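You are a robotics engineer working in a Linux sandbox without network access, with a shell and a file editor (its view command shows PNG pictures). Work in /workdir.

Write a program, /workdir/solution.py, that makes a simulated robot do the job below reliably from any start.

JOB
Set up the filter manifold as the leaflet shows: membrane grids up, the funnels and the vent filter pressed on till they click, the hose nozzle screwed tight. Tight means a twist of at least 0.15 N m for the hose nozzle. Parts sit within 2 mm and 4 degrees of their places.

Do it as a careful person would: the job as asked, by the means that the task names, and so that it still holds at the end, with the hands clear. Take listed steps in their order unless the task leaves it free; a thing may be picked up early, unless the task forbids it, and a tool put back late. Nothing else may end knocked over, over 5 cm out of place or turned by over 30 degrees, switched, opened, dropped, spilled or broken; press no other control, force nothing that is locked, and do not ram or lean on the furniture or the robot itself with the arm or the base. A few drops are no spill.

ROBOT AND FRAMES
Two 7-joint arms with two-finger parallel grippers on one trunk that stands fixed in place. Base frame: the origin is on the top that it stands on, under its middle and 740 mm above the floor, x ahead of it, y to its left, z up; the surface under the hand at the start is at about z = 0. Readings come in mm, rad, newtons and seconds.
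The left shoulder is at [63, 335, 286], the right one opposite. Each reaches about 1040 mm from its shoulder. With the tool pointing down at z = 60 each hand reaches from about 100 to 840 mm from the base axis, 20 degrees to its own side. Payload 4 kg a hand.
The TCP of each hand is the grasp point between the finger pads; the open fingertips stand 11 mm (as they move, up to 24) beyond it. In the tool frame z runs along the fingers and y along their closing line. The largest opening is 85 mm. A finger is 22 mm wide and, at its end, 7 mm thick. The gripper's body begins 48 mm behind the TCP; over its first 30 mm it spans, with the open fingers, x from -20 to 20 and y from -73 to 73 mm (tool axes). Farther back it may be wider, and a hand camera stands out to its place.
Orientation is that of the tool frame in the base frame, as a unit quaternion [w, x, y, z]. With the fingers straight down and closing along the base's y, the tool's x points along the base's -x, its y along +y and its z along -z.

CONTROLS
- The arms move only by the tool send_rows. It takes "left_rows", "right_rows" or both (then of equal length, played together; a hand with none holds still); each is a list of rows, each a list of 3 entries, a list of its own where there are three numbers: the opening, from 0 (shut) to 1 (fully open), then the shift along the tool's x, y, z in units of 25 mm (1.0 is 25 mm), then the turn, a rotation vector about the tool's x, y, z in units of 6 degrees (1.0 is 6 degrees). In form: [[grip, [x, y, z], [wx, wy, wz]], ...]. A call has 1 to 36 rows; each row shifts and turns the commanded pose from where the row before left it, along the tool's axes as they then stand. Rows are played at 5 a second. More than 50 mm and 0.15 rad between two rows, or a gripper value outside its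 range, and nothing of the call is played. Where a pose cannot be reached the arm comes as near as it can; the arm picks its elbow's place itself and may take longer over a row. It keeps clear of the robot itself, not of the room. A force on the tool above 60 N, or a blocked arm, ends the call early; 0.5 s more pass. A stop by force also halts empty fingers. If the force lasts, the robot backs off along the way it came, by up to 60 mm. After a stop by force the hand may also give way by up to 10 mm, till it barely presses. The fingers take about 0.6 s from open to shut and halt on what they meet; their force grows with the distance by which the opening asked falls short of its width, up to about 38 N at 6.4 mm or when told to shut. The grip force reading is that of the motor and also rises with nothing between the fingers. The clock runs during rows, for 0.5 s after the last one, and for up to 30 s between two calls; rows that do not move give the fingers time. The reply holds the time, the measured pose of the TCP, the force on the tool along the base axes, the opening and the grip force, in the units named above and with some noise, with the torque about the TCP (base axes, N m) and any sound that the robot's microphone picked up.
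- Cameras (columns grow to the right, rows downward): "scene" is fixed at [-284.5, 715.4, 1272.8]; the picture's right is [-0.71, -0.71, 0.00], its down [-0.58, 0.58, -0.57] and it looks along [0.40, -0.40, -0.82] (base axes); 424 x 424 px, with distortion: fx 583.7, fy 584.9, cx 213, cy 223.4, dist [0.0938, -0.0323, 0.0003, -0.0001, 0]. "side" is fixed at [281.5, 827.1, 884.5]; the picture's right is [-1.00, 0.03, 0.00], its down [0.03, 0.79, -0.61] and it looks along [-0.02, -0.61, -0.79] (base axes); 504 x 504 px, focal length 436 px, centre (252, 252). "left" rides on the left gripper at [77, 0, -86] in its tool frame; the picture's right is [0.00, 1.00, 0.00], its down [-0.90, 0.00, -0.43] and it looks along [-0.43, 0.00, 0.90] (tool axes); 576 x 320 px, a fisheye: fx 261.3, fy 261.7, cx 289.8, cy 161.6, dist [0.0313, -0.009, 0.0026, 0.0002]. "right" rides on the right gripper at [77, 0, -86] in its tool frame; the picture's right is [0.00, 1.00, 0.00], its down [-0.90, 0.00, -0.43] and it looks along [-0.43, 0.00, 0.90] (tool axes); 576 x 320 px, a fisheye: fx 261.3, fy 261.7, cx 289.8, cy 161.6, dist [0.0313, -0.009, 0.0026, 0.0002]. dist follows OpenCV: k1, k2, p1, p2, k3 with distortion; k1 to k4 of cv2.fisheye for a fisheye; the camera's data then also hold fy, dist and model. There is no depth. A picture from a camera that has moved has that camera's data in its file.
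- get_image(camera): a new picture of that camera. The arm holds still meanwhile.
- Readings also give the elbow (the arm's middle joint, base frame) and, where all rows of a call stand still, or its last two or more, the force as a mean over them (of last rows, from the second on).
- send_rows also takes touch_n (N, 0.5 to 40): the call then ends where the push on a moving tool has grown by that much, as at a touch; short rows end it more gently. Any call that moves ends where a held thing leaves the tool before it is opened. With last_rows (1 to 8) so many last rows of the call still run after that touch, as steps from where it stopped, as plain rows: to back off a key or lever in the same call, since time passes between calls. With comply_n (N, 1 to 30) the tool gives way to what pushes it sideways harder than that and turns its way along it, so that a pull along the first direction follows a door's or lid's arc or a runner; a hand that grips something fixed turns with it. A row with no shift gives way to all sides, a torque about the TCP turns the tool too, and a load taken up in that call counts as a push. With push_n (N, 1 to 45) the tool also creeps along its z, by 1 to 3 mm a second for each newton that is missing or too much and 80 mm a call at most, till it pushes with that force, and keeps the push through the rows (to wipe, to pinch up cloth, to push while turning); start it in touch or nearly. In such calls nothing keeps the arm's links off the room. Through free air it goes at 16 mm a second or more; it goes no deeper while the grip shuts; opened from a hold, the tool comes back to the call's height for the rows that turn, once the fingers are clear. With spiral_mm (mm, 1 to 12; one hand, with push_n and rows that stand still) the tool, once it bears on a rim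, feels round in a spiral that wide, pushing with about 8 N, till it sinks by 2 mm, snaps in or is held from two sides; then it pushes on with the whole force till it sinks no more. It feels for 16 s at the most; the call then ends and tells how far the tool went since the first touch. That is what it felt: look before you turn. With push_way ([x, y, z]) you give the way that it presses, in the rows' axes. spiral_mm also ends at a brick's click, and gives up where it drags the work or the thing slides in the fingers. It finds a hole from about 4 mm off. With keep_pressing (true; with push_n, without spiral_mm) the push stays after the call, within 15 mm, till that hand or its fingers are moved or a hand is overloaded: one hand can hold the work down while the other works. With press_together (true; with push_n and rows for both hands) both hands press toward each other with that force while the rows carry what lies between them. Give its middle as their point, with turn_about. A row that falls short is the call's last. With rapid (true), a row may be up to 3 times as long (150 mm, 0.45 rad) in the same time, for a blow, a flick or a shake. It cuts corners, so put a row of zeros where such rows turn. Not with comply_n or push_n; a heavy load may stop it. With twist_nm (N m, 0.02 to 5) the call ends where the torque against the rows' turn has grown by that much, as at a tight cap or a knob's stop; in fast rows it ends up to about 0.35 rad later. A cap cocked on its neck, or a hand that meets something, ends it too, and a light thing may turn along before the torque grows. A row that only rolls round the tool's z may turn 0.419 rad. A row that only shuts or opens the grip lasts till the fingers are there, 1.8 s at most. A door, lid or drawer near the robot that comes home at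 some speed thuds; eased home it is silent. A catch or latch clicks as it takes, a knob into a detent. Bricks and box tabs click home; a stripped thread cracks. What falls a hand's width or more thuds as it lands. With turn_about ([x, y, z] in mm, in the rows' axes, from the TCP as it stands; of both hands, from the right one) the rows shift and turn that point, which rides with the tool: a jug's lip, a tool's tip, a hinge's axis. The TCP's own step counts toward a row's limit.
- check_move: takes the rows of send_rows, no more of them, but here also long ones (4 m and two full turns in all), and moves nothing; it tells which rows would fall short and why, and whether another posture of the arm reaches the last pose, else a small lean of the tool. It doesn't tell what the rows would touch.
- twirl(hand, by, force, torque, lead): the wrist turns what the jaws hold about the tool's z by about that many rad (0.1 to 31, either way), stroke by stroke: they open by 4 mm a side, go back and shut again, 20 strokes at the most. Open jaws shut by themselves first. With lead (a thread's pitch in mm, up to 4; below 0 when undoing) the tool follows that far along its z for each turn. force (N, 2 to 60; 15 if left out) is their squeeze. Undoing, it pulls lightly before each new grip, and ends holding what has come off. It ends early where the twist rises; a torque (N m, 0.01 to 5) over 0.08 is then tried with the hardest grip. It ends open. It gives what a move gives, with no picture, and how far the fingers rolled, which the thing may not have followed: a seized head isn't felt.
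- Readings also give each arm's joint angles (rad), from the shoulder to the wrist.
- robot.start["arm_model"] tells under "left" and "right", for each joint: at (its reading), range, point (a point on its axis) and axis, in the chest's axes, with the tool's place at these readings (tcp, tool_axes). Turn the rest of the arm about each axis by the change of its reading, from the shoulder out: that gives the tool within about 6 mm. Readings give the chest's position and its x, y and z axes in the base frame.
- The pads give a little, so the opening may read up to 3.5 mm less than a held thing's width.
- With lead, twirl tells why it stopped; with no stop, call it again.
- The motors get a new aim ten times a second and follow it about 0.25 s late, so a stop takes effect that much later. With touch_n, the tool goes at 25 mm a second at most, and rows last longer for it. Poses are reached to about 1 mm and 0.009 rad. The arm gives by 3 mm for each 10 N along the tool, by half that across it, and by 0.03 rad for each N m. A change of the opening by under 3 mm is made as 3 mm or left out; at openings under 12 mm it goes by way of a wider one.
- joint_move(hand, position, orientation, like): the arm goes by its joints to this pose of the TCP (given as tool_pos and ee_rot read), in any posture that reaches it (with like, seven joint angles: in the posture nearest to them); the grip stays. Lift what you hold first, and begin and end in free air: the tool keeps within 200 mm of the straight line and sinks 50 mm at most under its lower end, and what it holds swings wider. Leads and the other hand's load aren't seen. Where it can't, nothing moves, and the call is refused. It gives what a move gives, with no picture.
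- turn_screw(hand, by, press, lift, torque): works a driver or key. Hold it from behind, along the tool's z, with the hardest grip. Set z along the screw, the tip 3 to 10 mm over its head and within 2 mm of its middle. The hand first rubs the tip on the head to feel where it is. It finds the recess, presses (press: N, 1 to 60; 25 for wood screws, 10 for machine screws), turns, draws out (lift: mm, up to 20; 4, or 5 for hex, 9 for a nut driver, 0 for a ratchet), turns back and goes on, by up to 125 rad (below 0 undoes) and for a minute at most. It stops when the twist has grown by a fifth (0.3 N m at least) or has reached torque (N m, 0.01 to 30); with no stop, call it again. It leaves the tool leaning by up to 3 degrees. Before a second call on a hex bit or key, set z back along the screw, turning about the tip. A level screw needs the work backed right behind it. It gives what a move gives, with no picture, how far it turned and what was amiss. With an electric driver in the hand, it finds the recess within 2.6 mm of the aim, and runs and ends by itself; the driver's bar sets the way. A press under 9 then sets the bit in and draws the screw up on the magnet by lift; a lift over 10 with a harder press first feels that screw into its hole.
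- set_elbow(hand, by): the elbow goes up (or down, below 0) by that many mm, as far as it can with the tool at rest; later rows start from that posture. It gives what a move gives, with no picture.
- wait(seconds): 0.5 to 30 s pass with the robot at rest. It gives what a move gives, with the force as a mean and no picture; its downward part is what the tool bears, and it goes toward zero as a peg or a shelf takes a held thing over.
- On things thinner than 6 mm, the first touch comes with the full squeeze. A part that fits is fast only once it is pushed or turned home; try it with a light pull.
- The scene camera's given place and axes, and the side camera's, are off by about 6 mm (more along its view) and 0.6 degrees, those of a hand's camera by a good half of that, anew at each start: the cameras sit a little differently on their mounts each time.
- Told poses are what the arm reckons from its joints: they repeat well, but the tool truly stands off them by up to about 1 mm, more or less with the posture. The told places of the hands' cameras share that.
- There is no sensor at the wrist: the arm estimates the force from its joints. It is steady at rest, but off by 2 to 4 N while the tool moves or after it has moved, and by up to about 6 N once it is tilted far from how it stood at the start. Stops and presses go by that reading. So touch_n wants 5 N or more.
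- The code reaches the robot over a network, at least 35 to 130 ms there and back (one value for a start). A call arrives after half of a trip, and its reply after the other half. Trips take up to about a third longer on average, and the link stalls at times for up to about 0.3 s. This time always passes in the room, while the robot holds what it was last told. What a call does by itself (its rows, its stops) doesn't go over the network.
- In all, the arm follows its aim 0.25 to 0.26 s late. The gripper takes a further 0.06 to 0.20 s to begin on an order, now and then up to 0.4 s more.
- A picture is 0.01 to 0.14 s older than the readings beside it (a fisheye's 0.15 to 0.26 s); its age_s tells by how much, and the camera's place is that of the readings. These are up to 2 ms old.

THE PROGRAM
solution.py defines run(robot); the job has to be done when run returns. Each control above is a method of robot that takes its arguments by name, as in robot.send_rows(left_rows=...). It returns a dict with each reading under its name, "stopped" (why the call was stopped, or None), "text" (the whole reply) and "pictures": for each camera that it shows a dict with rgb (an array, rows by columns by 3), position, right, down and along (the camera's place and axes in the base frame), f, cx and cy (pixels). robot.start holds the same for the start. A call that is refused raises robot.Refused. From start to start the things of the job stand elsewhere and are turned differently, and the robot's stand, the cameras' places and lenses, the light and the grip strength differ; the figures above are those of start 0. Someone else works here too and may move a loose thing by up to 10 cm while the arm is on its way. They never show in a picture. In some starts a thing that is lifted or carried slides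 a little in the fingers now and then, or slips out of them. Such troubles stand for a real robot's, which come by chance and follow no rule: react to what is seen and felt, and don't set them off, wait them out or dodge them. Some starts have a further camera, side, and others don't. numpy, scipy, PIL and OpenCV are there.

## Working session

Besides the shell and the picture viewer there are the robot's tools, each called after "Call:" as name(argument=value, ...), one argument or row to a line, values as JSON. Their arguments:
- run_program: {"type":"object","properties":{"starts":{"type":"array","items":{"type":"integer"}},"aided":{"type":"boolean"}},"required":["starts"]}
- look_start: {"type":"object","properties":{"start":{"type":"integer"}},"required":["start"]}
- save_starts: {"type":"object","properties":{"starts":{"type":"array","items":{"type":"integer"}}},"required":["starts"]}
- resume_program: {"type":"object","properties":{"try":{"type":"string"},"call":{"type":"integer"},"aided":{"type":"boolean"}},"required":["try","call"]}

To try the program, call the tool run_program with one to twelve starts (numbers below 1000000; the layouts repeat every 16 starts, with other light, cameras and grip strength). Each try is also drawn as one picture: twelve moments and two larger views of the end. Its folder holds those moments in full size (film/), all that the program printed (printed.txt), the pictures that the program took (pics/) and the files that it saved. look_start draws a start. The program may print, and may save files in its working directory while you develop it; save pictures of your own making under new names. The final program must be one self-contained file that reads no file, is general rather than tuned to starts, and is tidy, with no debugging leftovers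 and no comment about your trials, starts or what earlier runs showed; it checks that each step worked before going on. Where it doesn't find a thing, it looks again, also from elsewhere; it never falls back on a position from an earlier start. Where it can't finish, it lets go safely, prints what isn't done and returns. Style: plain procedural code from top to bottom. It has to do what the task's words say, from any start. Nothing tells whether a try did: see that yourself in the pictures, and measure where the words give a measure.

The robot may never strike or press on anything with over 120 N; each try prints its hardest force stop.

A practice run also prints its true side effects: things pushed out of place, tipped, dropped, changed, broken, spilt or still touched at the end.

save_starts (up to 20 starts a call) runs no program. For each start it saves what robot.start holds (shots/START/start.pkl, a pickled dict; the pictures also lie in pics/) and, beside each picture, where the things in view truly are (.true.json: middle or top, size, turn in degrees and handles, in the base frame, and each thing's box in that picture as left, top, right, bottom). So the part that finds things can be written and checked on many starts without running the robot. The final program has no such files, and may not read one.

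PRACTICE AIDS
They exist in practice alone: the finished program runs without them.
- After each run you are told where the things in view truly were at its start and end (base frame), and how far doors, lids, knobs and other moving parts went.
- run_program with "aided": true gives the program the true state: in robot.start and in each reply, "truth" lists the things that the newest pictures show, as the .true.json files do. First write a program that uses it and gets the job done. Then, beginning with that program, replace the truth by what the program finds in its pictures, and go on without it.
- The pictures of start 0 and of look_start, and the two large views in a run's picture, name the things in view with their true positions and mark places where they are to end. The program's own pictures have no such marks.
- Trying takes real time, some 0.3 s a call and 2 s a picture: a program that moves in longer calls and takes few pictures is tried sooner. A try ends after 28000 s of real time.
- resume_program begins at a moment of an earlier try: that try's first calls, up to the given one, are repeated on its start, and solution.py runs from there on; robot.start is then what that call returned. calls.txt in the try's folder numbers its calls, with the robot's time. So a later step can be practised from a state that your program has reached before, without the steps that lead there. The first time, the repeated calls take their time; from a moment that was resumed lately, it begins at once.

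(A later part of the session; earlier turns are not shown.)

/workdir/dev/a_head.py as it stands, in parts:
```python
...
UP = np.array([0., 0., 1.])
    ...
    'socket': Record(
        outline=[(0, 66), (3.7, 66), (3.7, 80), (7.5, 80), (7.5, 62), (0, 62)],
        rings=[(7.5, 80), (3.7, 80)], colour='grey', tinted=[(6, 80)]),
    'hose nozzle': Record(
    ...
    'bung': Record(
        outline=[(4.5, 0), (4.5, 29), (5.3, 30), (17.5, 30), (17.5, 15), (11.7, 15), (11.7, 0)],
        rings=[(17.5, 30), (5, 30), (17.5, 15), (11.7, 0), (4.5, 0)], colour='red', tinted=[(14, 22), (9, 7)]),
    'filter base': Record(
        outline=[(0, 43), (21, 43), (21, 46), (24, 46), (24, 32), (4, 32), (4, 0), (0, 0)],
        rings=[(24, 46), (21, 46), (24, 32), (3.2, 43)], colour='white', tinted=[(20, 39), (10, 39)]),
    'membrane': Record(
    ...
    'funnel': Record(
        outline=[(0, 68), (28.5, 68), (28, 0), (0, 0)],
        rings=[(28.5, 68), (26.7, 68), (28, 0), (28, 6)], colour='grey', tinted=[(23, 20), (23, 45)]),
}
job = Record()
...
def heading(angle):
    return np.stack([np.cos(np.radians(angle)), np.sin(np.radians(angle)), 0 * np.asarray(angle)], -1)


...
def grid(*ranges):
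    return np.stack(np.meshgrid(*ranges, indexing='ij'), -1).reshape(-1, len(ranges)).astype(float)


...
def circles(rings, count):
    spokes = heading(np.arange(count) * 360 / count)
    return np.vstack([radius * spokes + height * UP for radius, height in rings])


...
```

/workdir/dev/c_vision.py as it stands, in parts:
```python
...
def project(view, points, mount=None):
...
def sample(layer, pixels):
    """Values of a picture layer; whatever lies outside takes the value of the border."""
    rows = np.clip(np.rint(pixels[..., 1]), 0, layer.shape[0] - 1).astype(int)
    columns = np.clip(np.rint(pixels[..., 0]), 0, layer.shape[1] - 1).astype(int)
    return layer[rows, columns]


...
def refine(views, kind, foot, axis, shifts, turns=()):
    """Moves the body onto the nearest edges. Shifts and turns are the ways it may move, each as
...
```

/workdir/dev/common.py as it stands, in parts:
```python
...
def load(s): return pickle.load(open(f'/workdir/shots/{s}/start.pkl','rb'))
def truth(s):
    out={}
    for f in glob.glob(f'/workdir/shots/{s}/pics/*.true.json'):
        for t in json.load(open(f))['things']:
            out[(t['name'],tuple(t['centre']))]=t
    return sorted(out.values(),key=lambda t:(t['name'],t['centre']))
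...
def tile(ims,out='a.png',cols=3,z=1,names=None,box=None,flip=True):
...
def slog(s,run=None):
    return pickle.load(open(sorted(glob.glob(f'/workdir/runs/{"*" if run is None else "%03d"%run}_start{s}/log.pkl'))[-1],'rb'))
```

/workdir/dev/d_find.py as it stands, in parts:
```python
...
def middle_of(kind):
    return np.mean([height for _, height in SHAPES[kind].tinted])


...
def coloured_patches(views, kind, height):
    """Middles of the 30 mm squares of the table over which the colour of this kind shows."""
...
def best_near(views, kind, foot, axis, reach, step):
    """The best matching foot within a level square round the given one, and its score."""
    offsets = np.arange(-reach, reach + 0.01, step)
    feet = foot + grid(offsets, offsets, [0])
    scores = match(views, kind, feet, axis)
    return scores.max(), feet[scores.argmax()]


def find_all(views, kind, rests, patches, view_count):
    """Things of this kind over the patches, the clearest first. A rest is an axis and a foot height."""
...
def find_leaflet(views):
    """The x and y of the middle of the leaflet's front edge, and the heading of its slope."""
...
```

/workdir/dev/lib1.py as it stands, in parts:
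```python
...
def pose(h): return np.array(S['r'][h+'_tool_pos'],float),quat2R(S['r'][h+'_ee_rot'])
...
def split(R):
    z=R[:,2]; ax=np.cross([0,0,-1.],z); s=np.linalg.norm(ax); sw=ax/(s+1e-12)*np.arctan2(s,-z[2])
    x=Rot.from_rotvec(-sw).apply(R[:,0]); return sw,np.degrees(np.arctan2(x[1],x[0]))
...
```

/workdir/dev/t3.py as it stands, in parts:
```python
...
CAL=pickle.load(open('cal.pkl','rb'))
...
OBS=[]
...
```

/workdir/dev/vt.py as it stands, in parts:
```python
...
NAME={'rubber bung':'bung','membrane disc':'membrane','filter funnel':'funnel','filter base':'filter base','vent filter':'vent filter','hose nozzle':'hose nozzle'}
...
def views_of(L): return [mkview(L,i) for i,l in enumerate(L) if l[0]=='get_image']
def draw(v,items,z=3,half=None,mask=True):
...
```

View /workdir/v/a.png

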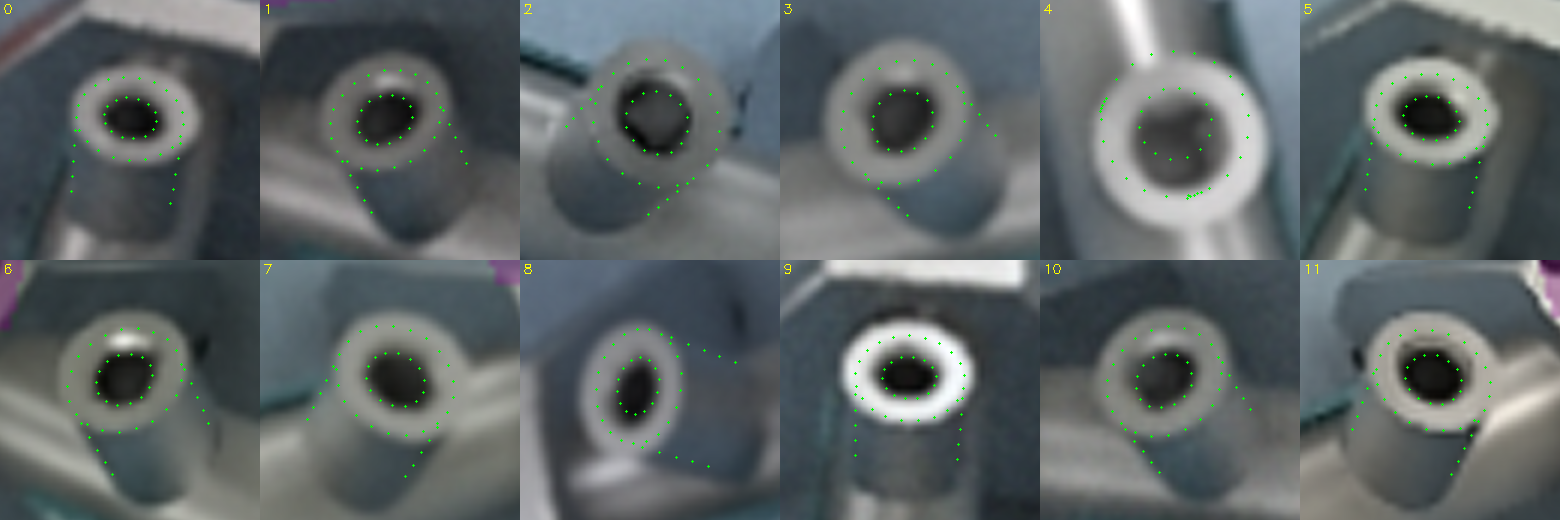

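```bash
cd /workdir/dev; python - <<'E'
s=open('a_head.py').read()
s=s.replace("""outline=[(0, 66), (3.7, 66), (3.7, 80), (7.5, 80), (7.5, 62), (0, 62)],
        rings=[(7.5, 80), (3.7, 80)], colour='grey', tinted=[(6, 80)])""","""outline=[(0, 63), (4.2, 63), (4.2, 74.5), (5.5, 76), (9, 76), (9, 58), (0, 58)],
        rings=[(9, 76), (4.2, 74.5)], colour='grey', tinted=[(7, 76)])""")
s=s.replace("""outline=[(4.5, 0), (4.5, 29), (5.3, 30), (17.5, 30), (17.5, 15), (11.7, 15), (11.7, 0)],
        rings=[(17.5, 30), (5, 30), (17.5, 15), (11.7, 0), (4.5, 0)]""","""outline=[(4.7, 0), (4.7, 29), (5.5, 30), (17.4, 30), (17.4, 15), (11.7, 15), (11.3, 0)],
        rings=[(17.4, 30), (5.1, 29.4), (17.3, 15.2), (11.3, 0), (4.7, 0)]""")
s=s.replace("rings=[(24, 46), (21, 46), (24, 32), (3.2, 43)]","rings=[(23.8, 46), (21, 45.8), (23.9, 32), (3.2, 43.4)]").replace("(24, 46), (24, 32), (4, 32)","(23.9, 46), (23.9, 32), (4, 32)")
s=s.replace("""outline=[(0, 68), (28.5, 68), (28, 0), (0, 0)],
        rings=[(28.5, 68), (26.7, 68), (28, 0), (28, 6)]""","""outline=[(0, 68), (28.5, 68), (27.3, 0), (0, 0)],
        rings=[(28.5, 68), (26.6, 68), (27.3, 0), (27.3, 6)]""")
open('a_head.py','w').write(s)
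E
python t3.py 1 | grep -E "socket|funnel|bung|base"; cat > t5.py <<'E'
exec(open('t3.py').read().split('for it in range')[0])
O=[o for o in OBS if o[2]=='funnel']
ims=[];N=[]
for s,v,k,f in O[::2]:
    job.mount=CAL[s][0]; sc,g=best_near([v],k,f,UP,6,1); g,_,sh=refine([v],k,g,UP,np.diag([3,3,.01])); ims.append(draw(v,[(k,g,UP)],3,160)); N.append(f'{s} {sc:.2f} {sh:.2f} {(g-f)[:2]}')
tile(ims,cols=5,names=N)
E
python t5.py
```

```text
bung (17.4, 30) -> [17.42 29.89] 953 0.94 0.73
bung (5.1, 29.4) -> [ 5.18 29.04] 422 0.95 0.65
bung (17.3, 15.2) -> [17.13 15.39] 377 0.94 0.65
bung (11.3, 0) -> [10.93  0.4 ] 82 1.0 0.66
bung (4.7, 0) -> [4.88 0.02] 9 0.69 0.22
filter base (23.8, 46) -> [23.77 46.  ] 2665 0.92 0.58
filter base (21, 45.8) -> [20.99 45.46] 1856 0.71 0.57
filter base (23.9, 32) -> [23.86 32.1 ] 1131 0.9 0.67
filter base (3.2, 43.4) -> [ 3.17 43.53] 754 1.0 0.73
funnel (28.5, 68) -> [28.5  68.03] 940 0.53 0.58
funnel (26.6, 68) -> [26.61 67.95] 1089 0.66 0.52
funnel (27.3, 0) -> [27.23 -0.45] 646 0.85 0.41
funnel (27.3, 6) -> [26.94  6.39] 447 0.66 0.39
socket (9, 76) -> [ 9.19 75.97] 839 0.97 0.72
socket (4.2, 74.5) -> [ 4.36 74.53] 513 0.95 0.55
funnel 30 xy sd [0.85 0.65] max 2.9755522071094447 score [0.5  0.56 0.7 ] share [0.4  0.61 0.81] dz [-0.75 -0.11  0.32]
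bung 26 xy sd [0.92 1.02] max 2.1101403265317344 score [0.82 0.84 0.88] share [0.94 0.97 0.99] dz [-1.35 -0.4   0.22]
filter base 58 xy sd [0.89 0.73] max 1.8412306177226014 score [0.73 0.79 0.82] share [0.84 0.87 0.93] dz [-1.1  -0.33  0.37]
socket 36 xy sd [0.85 0.88] max 2.7276155710992924 score [0.45 0.64 0.77] share [0.72 0.83 0.94] dz [0.51 0.75 1.57]
```

View /workdir/v/a.png

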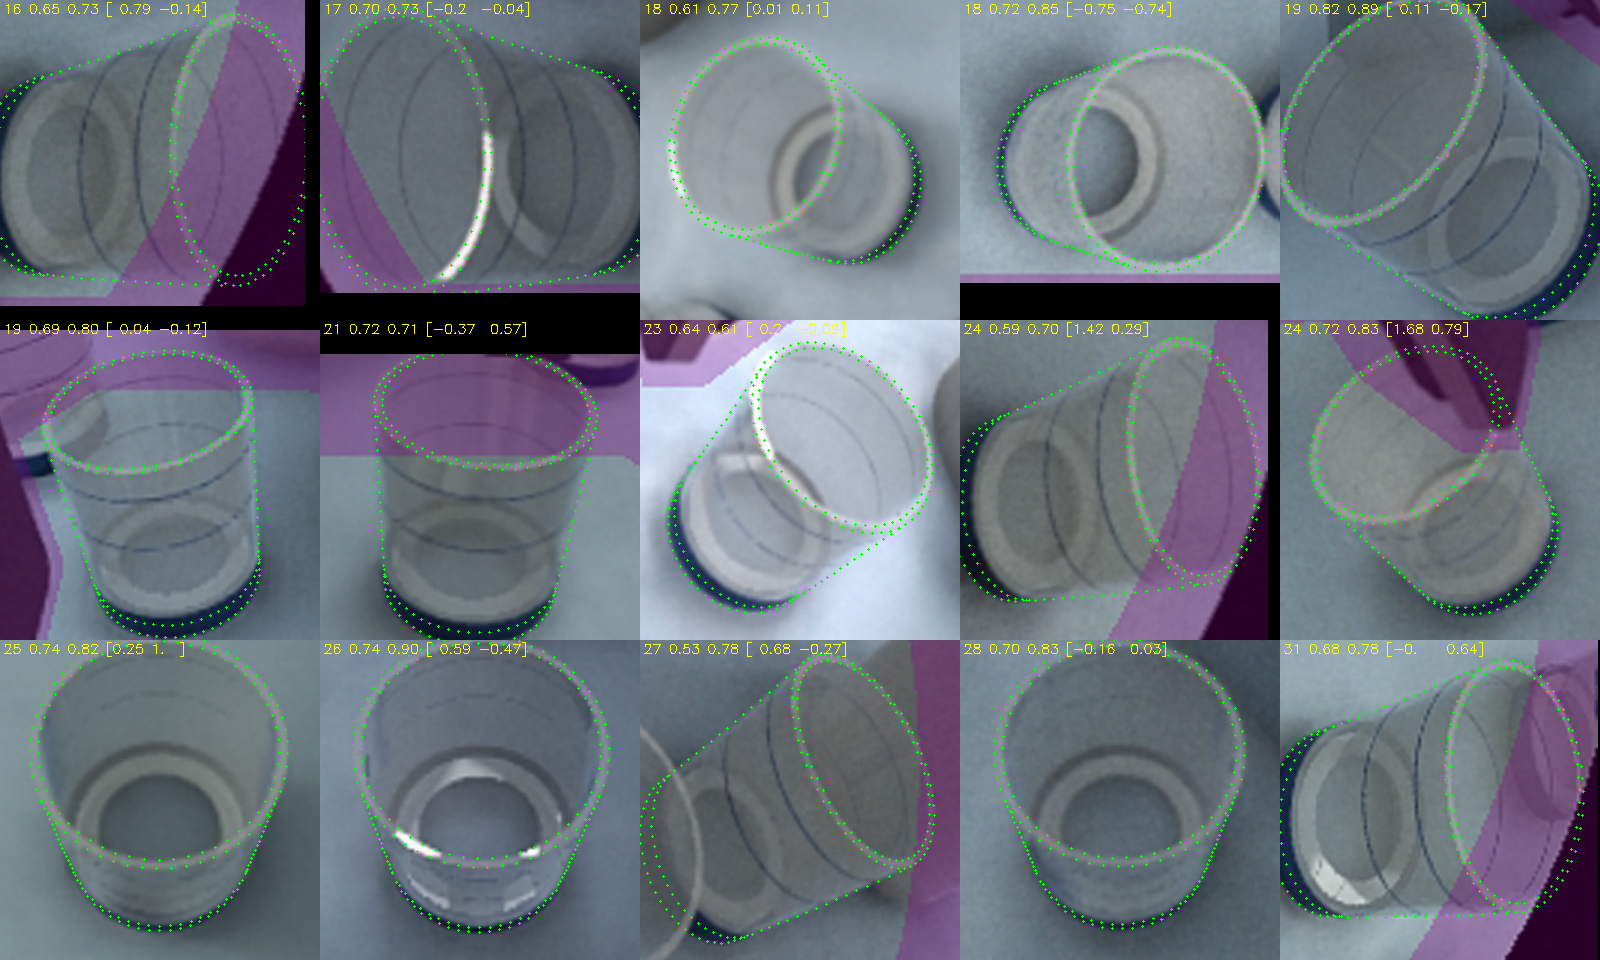

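```bash
cd /workdir/dev; python - <<'E'
s=open('a_head.py').read()
s=s.replace("""outline=[(0, 68), (28.5, 68), (27.3, 0), (0, 0)],
        rings=[(28.5, 68), (26.6, 68), (27.3, 0), (27.3, 6)]""","""outline=[(0, 11), (27.3, 11), (28.5, 68), (27.1, 0), (0, 0)],
        rings=[(28.5, 68), (26.6, 68), (27.1, 0), (27.1, 8), (17.6, 11)]""")
s=s.replace("(9, 76), (9, 58), (0, 58)],\n        rings=[(9, 76), (4.2, 74.5)]","(9.2, 76), (9.2, 58), (0, 58)],\n        rings=[(9.2, 76), (4.3, 74.5)]")
open('a_head.py','w').write(s)
E
python t3.py 1 | grep -E "funnel"
cat > t6.py <<'E'
from vt import *
CAL=pickle.load(open('cal.pkl','rb'))
STAND={'hose nozzle':0,'vent filter':5,'bung':0,'filter base':5,'membrane':22,'funnel':0}
for s in map(int,sys.argv[1:]):
    job.mount,job.manifold=CAL[s]; t0=time.time()
    V=views_of(slog(s,9 if s<24 else 10)); T=truth(s%16)
    S=V[:6]+[v for v in V[6:] if abs(v.pose[2]-165)<4]
    lf=find_leaflet(V[:6]); lt=[t for v in V for t in v.truth if t['name']=='leaflet']
    print(s,lf, lt and lf-[*(np.array(lt[0]['centre'])-96.5*heading(lt[0]['yaw']+90))[:2],lt[0]['yaw']+90],end=' ')
    for k,z in STAND.items():
        tr=np.array([t['centre'][:2] for t in T if NAME.get(t['name'])==k])
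        P=coloured_patches(S,k,z+middle_of(k)); F=find_all(S,k,[(UP,z)],P,3)
        d=[np.linalg.norm(tr-f.foot[:2],axis=1).min() for f in F]
        good=[f.score for f,e in zip(F,d) if e<5]; bad=[f for f,e in zip(F,d) if e>=5]
        print(f"| {k[:3]} {len(P)} {'' if len(good)==len(tr) else 'MISS'} {min(good+[1]):.2f}/{bad[0].score if bad else 0:.2f}",bad[0].foot[:2].astype(int) if bad and bad[0].score>min(good+[1])-.15 else '',end='')
    print(round(time.time()-t0))
E
python t6.py $(seq 16 23) > /tmp/o1 & python t6.py $(seq 24 31) > /tmp/o2; wait; cat /tmp/o1 /tmp/o2
```

```text
funnel (28.5, 68) -> [28.49 68.13] 935 0.53 0.63
funnel (26.6, 68) -> [26.58 68.04] 1080 0.65 0.57
funnel (27.1, 0) -> [27.18 -0.25] 659 0.88 0.43
funnel (27.1, 8) -> [27.29  9.69] 637 0.91 0.48
funnel (17.6, 11) -> [17.78 10.28] 1060 0.91 0.57
funnel 30 xy sd [0.73 0.58] max 1.670999420657779 score [0.56 0.58 0.68] share [0.62 0.73 0.81] dz [-0.4   0.01  0.6 ]
16 [434.  48.   9.] [ 0.31 -0.9   0.  ] | hos 6  0.68/0.26 | ven 7  0.63/0.00 | bun 13  0.75/0.00 | fil 256  0.59/0.31 | mem 234  0.87/0.67 | fun 628  0.49/0.34 15
17 [474. -64.   9.] [-6.97 -2.24 -1.  ] | hos 10  0.67/0.22 | ven 11  0.65/0.00 | bun 15  0.79/0.00 | fil 244  0.68/0.34 | mem 228  0.96/0.47 | fun 572  0.47/0.38 [ 350 -380]14
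18 [474.  96.   9.] [-2.69 -0.9   0.  ] | hos 8  0.65/0.26 | ven 8  0.64/0.00 | bun 13  0.77/0.00 | fil 239  0.66/0.35 | mem 225  0.92/0.45 | fun 606  0.56/0.33 14
19 [ 450. -224.   12.] [-0.97 -5.24  2.  ] | hos 7  0.63/0.17 | ven 7  0.70/0.00 | bun 14  0.79/0.00 | fil 145  0.61/0.34 | mem 145  0.95/0.47 | fun 465  0.49/0.37 [ 352 -478]11
20 [434. -16.  -9.] [-1.27 -7.41  2.  ] | hos 6  0.67/0.29 | ven 6  0.69/0.00 | bun 12  0.76/0.00 | fil 237  0.71/0.36 | mem 224  0.93/0.48 | fun 570  0.53/0.37 14
21 [410. 144.   0.] [-1.51 -5.68  1.  ] | hos 8  0.71/0.16 | ven 8  0.55/0.00 | bun 11  0.49/0.00 | fil 283  0.70/0.33 | mem 284  0.93/0.53 | fun 615  0.60/0.34 16
22 [442.   0.   0.] [-1.5  1.   0. ] | hos 7  0.70/0.26 | ven 9  0.67/0.00 | bun 13  0.50/0.00 | fil 215  0.67/0.27 | mem 213  0.90/0.46 | fun 557  0.59/0.32 13
23 [466. 112.  -9.] [-17.69 -70.1    0.  ] | hos 11  0.71/0.21 | ven 8  0.62/0.00 | bun 13  0.75/0.00 | fil 198  0.66/0.30 | mem 200  0.93/0.41 | fun 560  0.54/0.32 13
24 [442. 192.  -3.] [-2.87  1.59  2.  ] | hos 8  0.62/0.27 | ven 9  0.61/0.00 | bun 12  0.77/0.00 | fil 254  0.67/0.54 [ 458 -240]| mem 238  0.86/0.46 | fun 612  0.50/0.57 [ 450 -218]15
25 [ 386. -256.   -6.] [ -0.44 -16.43   2.  ] | hos 8  0.65/0.22 | ven 8  0.65/0.00 | bun 15  0.76/0.00 | fil 229  0.61/0.38 | mem 250  0.92/0.42 | fun 569  0.54/0.41 [ 290 -444]13
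26 [458. -48.   9.] [-1.22  0.76  2.  ] | hos 9  0.63/0.22 | ven 9  0.62/0.00 | bun 12  0.68/0.00 | fil 213  0.64/0.36 | mem 182  0.93/0.46 | fun 536  0.37/0.36 [ 360 -286]13
27 [ 458. -128.   15.] [-3.79 -6.02  0.  ] | hos 9  0.67/0.23 | ven 11  0.60/0.00 | bun 12  0.79/0.00 | fil 212  0.60/0.34 | mem 191  0.92/0.41 | fun 520  0.46/0.37 [ 356 -360]13
28 [ 474. -176.   15.] [-7.24  8.6  -1.  ] | hos 8  0.63/0.23 | ven 9  0.63/0.00 | bun 12  0.80/0.00 | fil 198  0.69/0.54 [ 456 -570]| mem 190  0.93/0.50 | fun 548  0.50/0.39 [ 380 -476]13
29 [466. 128.   3.] [-5.63 -5.95  0.  ] | hos 8  0.67/0.19 | ven 8  0.58/0.00 | bun 10  0.62/0.00 | fil 220  0.60/0.26 | mem 207  0.92/0.45 | fun 608  0.55/0.34 14
30 [466.  64. -15.] [-11.24   0.4    1.  ] | hos 7  0.72/0.24 | ven 10  0.67/0.00 | bun 13  0.79/0.00 | fil 182  0.65/0.24 | mem 175  0.90/0.47 | fun 536  0.62/0.35 12
31 [458. 176.   3.] [ 2.13 15.41 -2.  ] | hos 9  0.68/0.00 | ven 12  0.56/0.00 | bun 12  0.78/0.00 | fil 232  0.66/0.25 | mem 208  0.91/0.47 | fun 596  0.62/0.33 14
```

```bash
cd /workdir/dev; sed -i 's/(27.1, 8), (17.6, 11)\]/(27.2, 10), (17.8, 10.3)]/; s/outline=\[(0, 11), (27.3, 11), (28.5, 68)/outline=[(0, 10.3), (27.3, 10.3), (28.5, 68)/' a_head.py; cat > t7.py <<'E'
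from vt import *
CAL=pickle.load(open('cal.pkl','rb'))
ims=[];N=[]
for s in (25,29,30,21):
    job.mount,job.manifold=CAL[s]
    V=views_of(slog(s,9 if s<24 else 10)); c=np.array([20,0,70.])
    W=[v for v in V if sample(v.free,project(v,c+circles([(50,0)],6))).sum()>=5]
    for v in sorted(W,key=lambda v:np.linalg.norm(v.place-c))[:3]:
        z=3.5; im=np.ascontiguousarray(cv2.resize((v.raw/255.)**.6*255,None,fx=z,fy=z,interpolation=cv2.INTER_CUBIC).clip(0,255).astype(np.uint8))
        def dots(P,col):
            for q in (project(v,P)+.5)*z: cv2.circle(im,tuple(int(a) for a in q),1,col,-1)
        dots(circles([(50,0),(50,50)],40),(0,255,0)); dots(grid([0],[0],np.arange(0,400,10)),(255,0,0))
        dots(grid(np.arange(-100,101,10),[-35,35],[100]),(255,255,0))
        h=210; q=np.rint((project(v,c)+.5)*z).astype(int); ims.append(np.pad(im,((h,h),(h,h),(0,0)))[q[1]:q[1]+2*h,q[0]:q[0]+2*h]); N.append(f'{s} {v.place.round()}')
tile(ims,cols=4,names=N)
E
python t7.py
```

```text
(no output)
```

View /workdir/v/a.png

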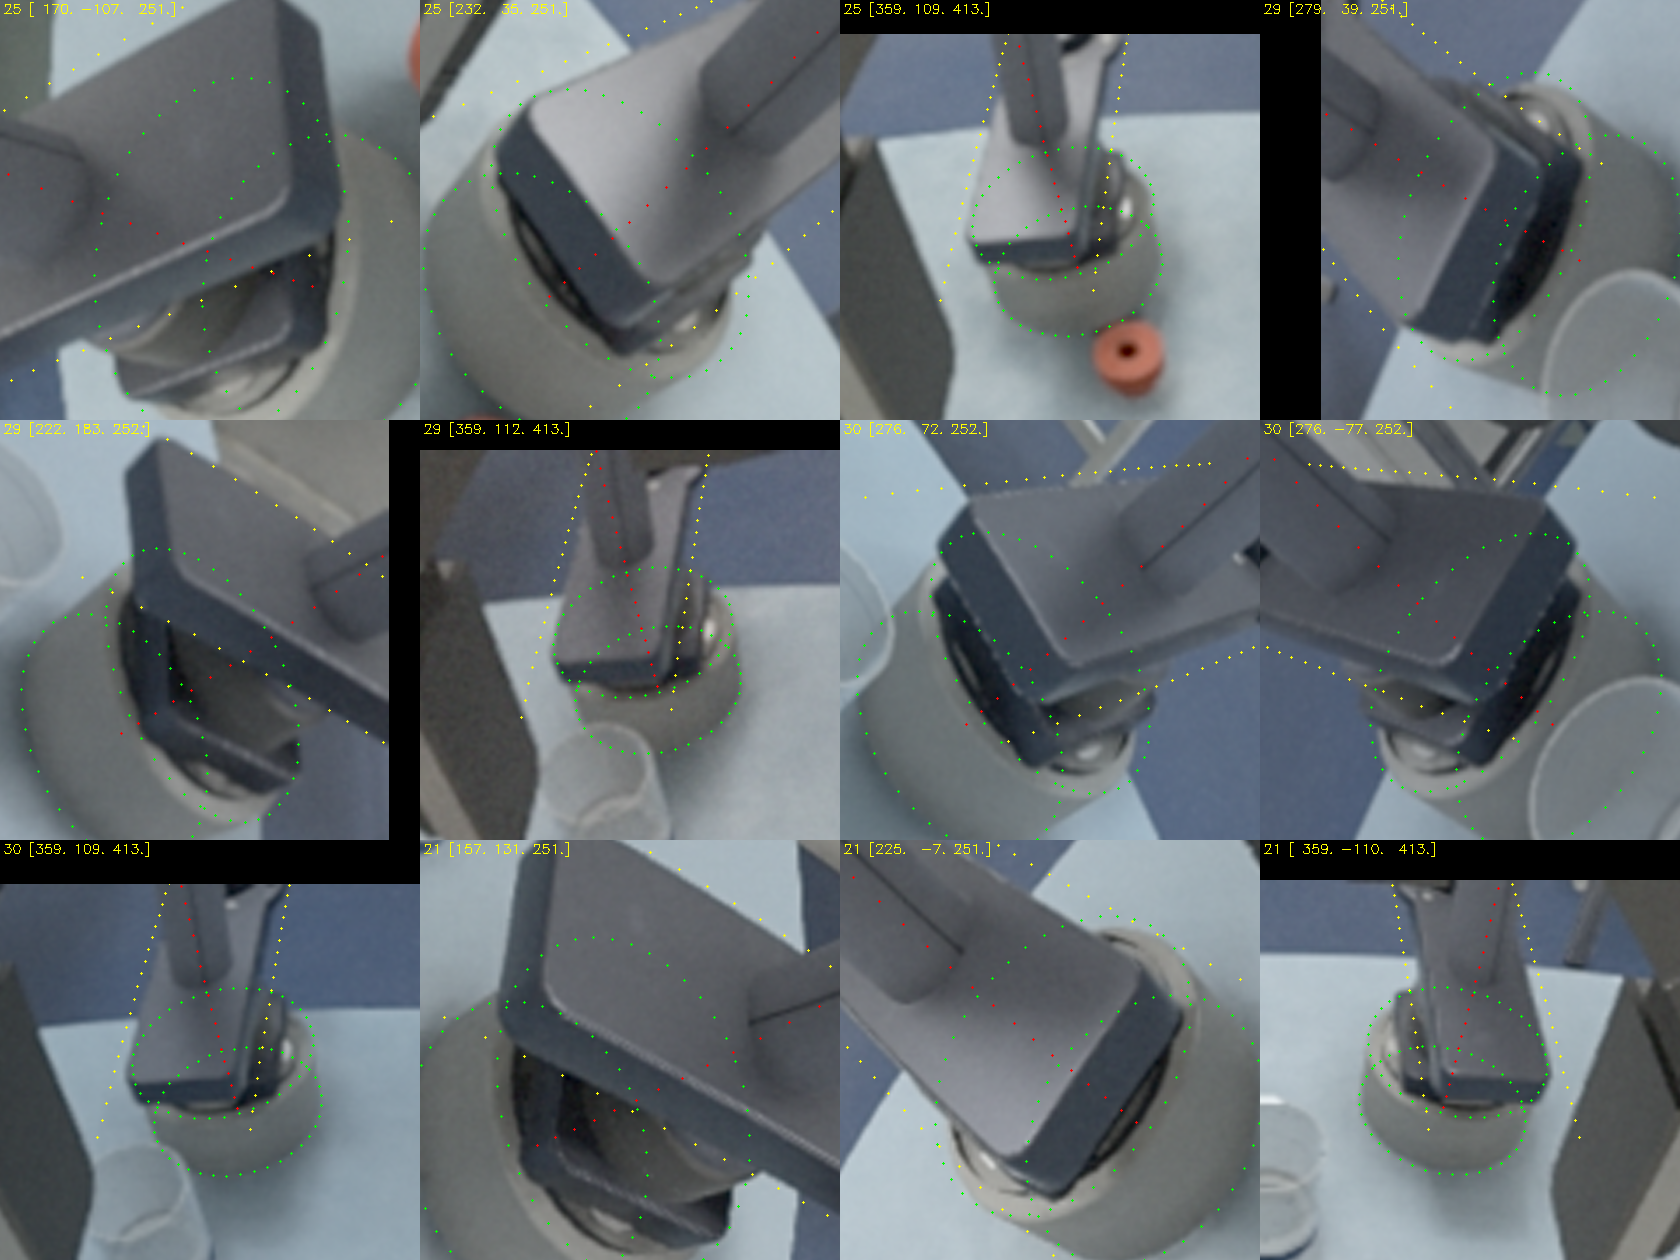

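```bash
cd /workdir/dev; cat > t8.py <<'E'
from vt import *
CAL=pickle.load(open('cal.pkl','rb')); s=30
job.mount,job.manifold=CAL[s]
V=views_of(slog(s,10)); c=np.array([20,0,70.])
W=[v for v in V if sample(v.free,project(v,c+circles([(50,0)],6))).sum()>=5]
A,B=sorted(W,key=lambda v:np.linalg.norm(v.place-c))[:2]
def px(v,x,y): q=np.rint((project(v,c)+.5)*3.5); return (q+[210-x,210-y]-1)/3.5-.5
for a,b in (((975-840,497-420),(1450-1260,660-420)),((1072-840,665-420),(1545-1260,505-420)),((938-840,545-420),(1478-1260,700-420))):
    r=least_squares(lambda p:np.r_[project(A,p)-px(A,*a),project(B,p)-px(B,*b)],c); print(r.x,r.fun)
E
python t8.py
```

```text
[ 72.85 -24.16 108.56] [ 0.78 -0.53  0.77  0.44]
[ 69.75  24.29 105.54] [-0.11  0.06 -0.11 -0.08]
[ 67.15 -25.63  87.38] [-1.21  0.77 -1.19 -0.65]
```

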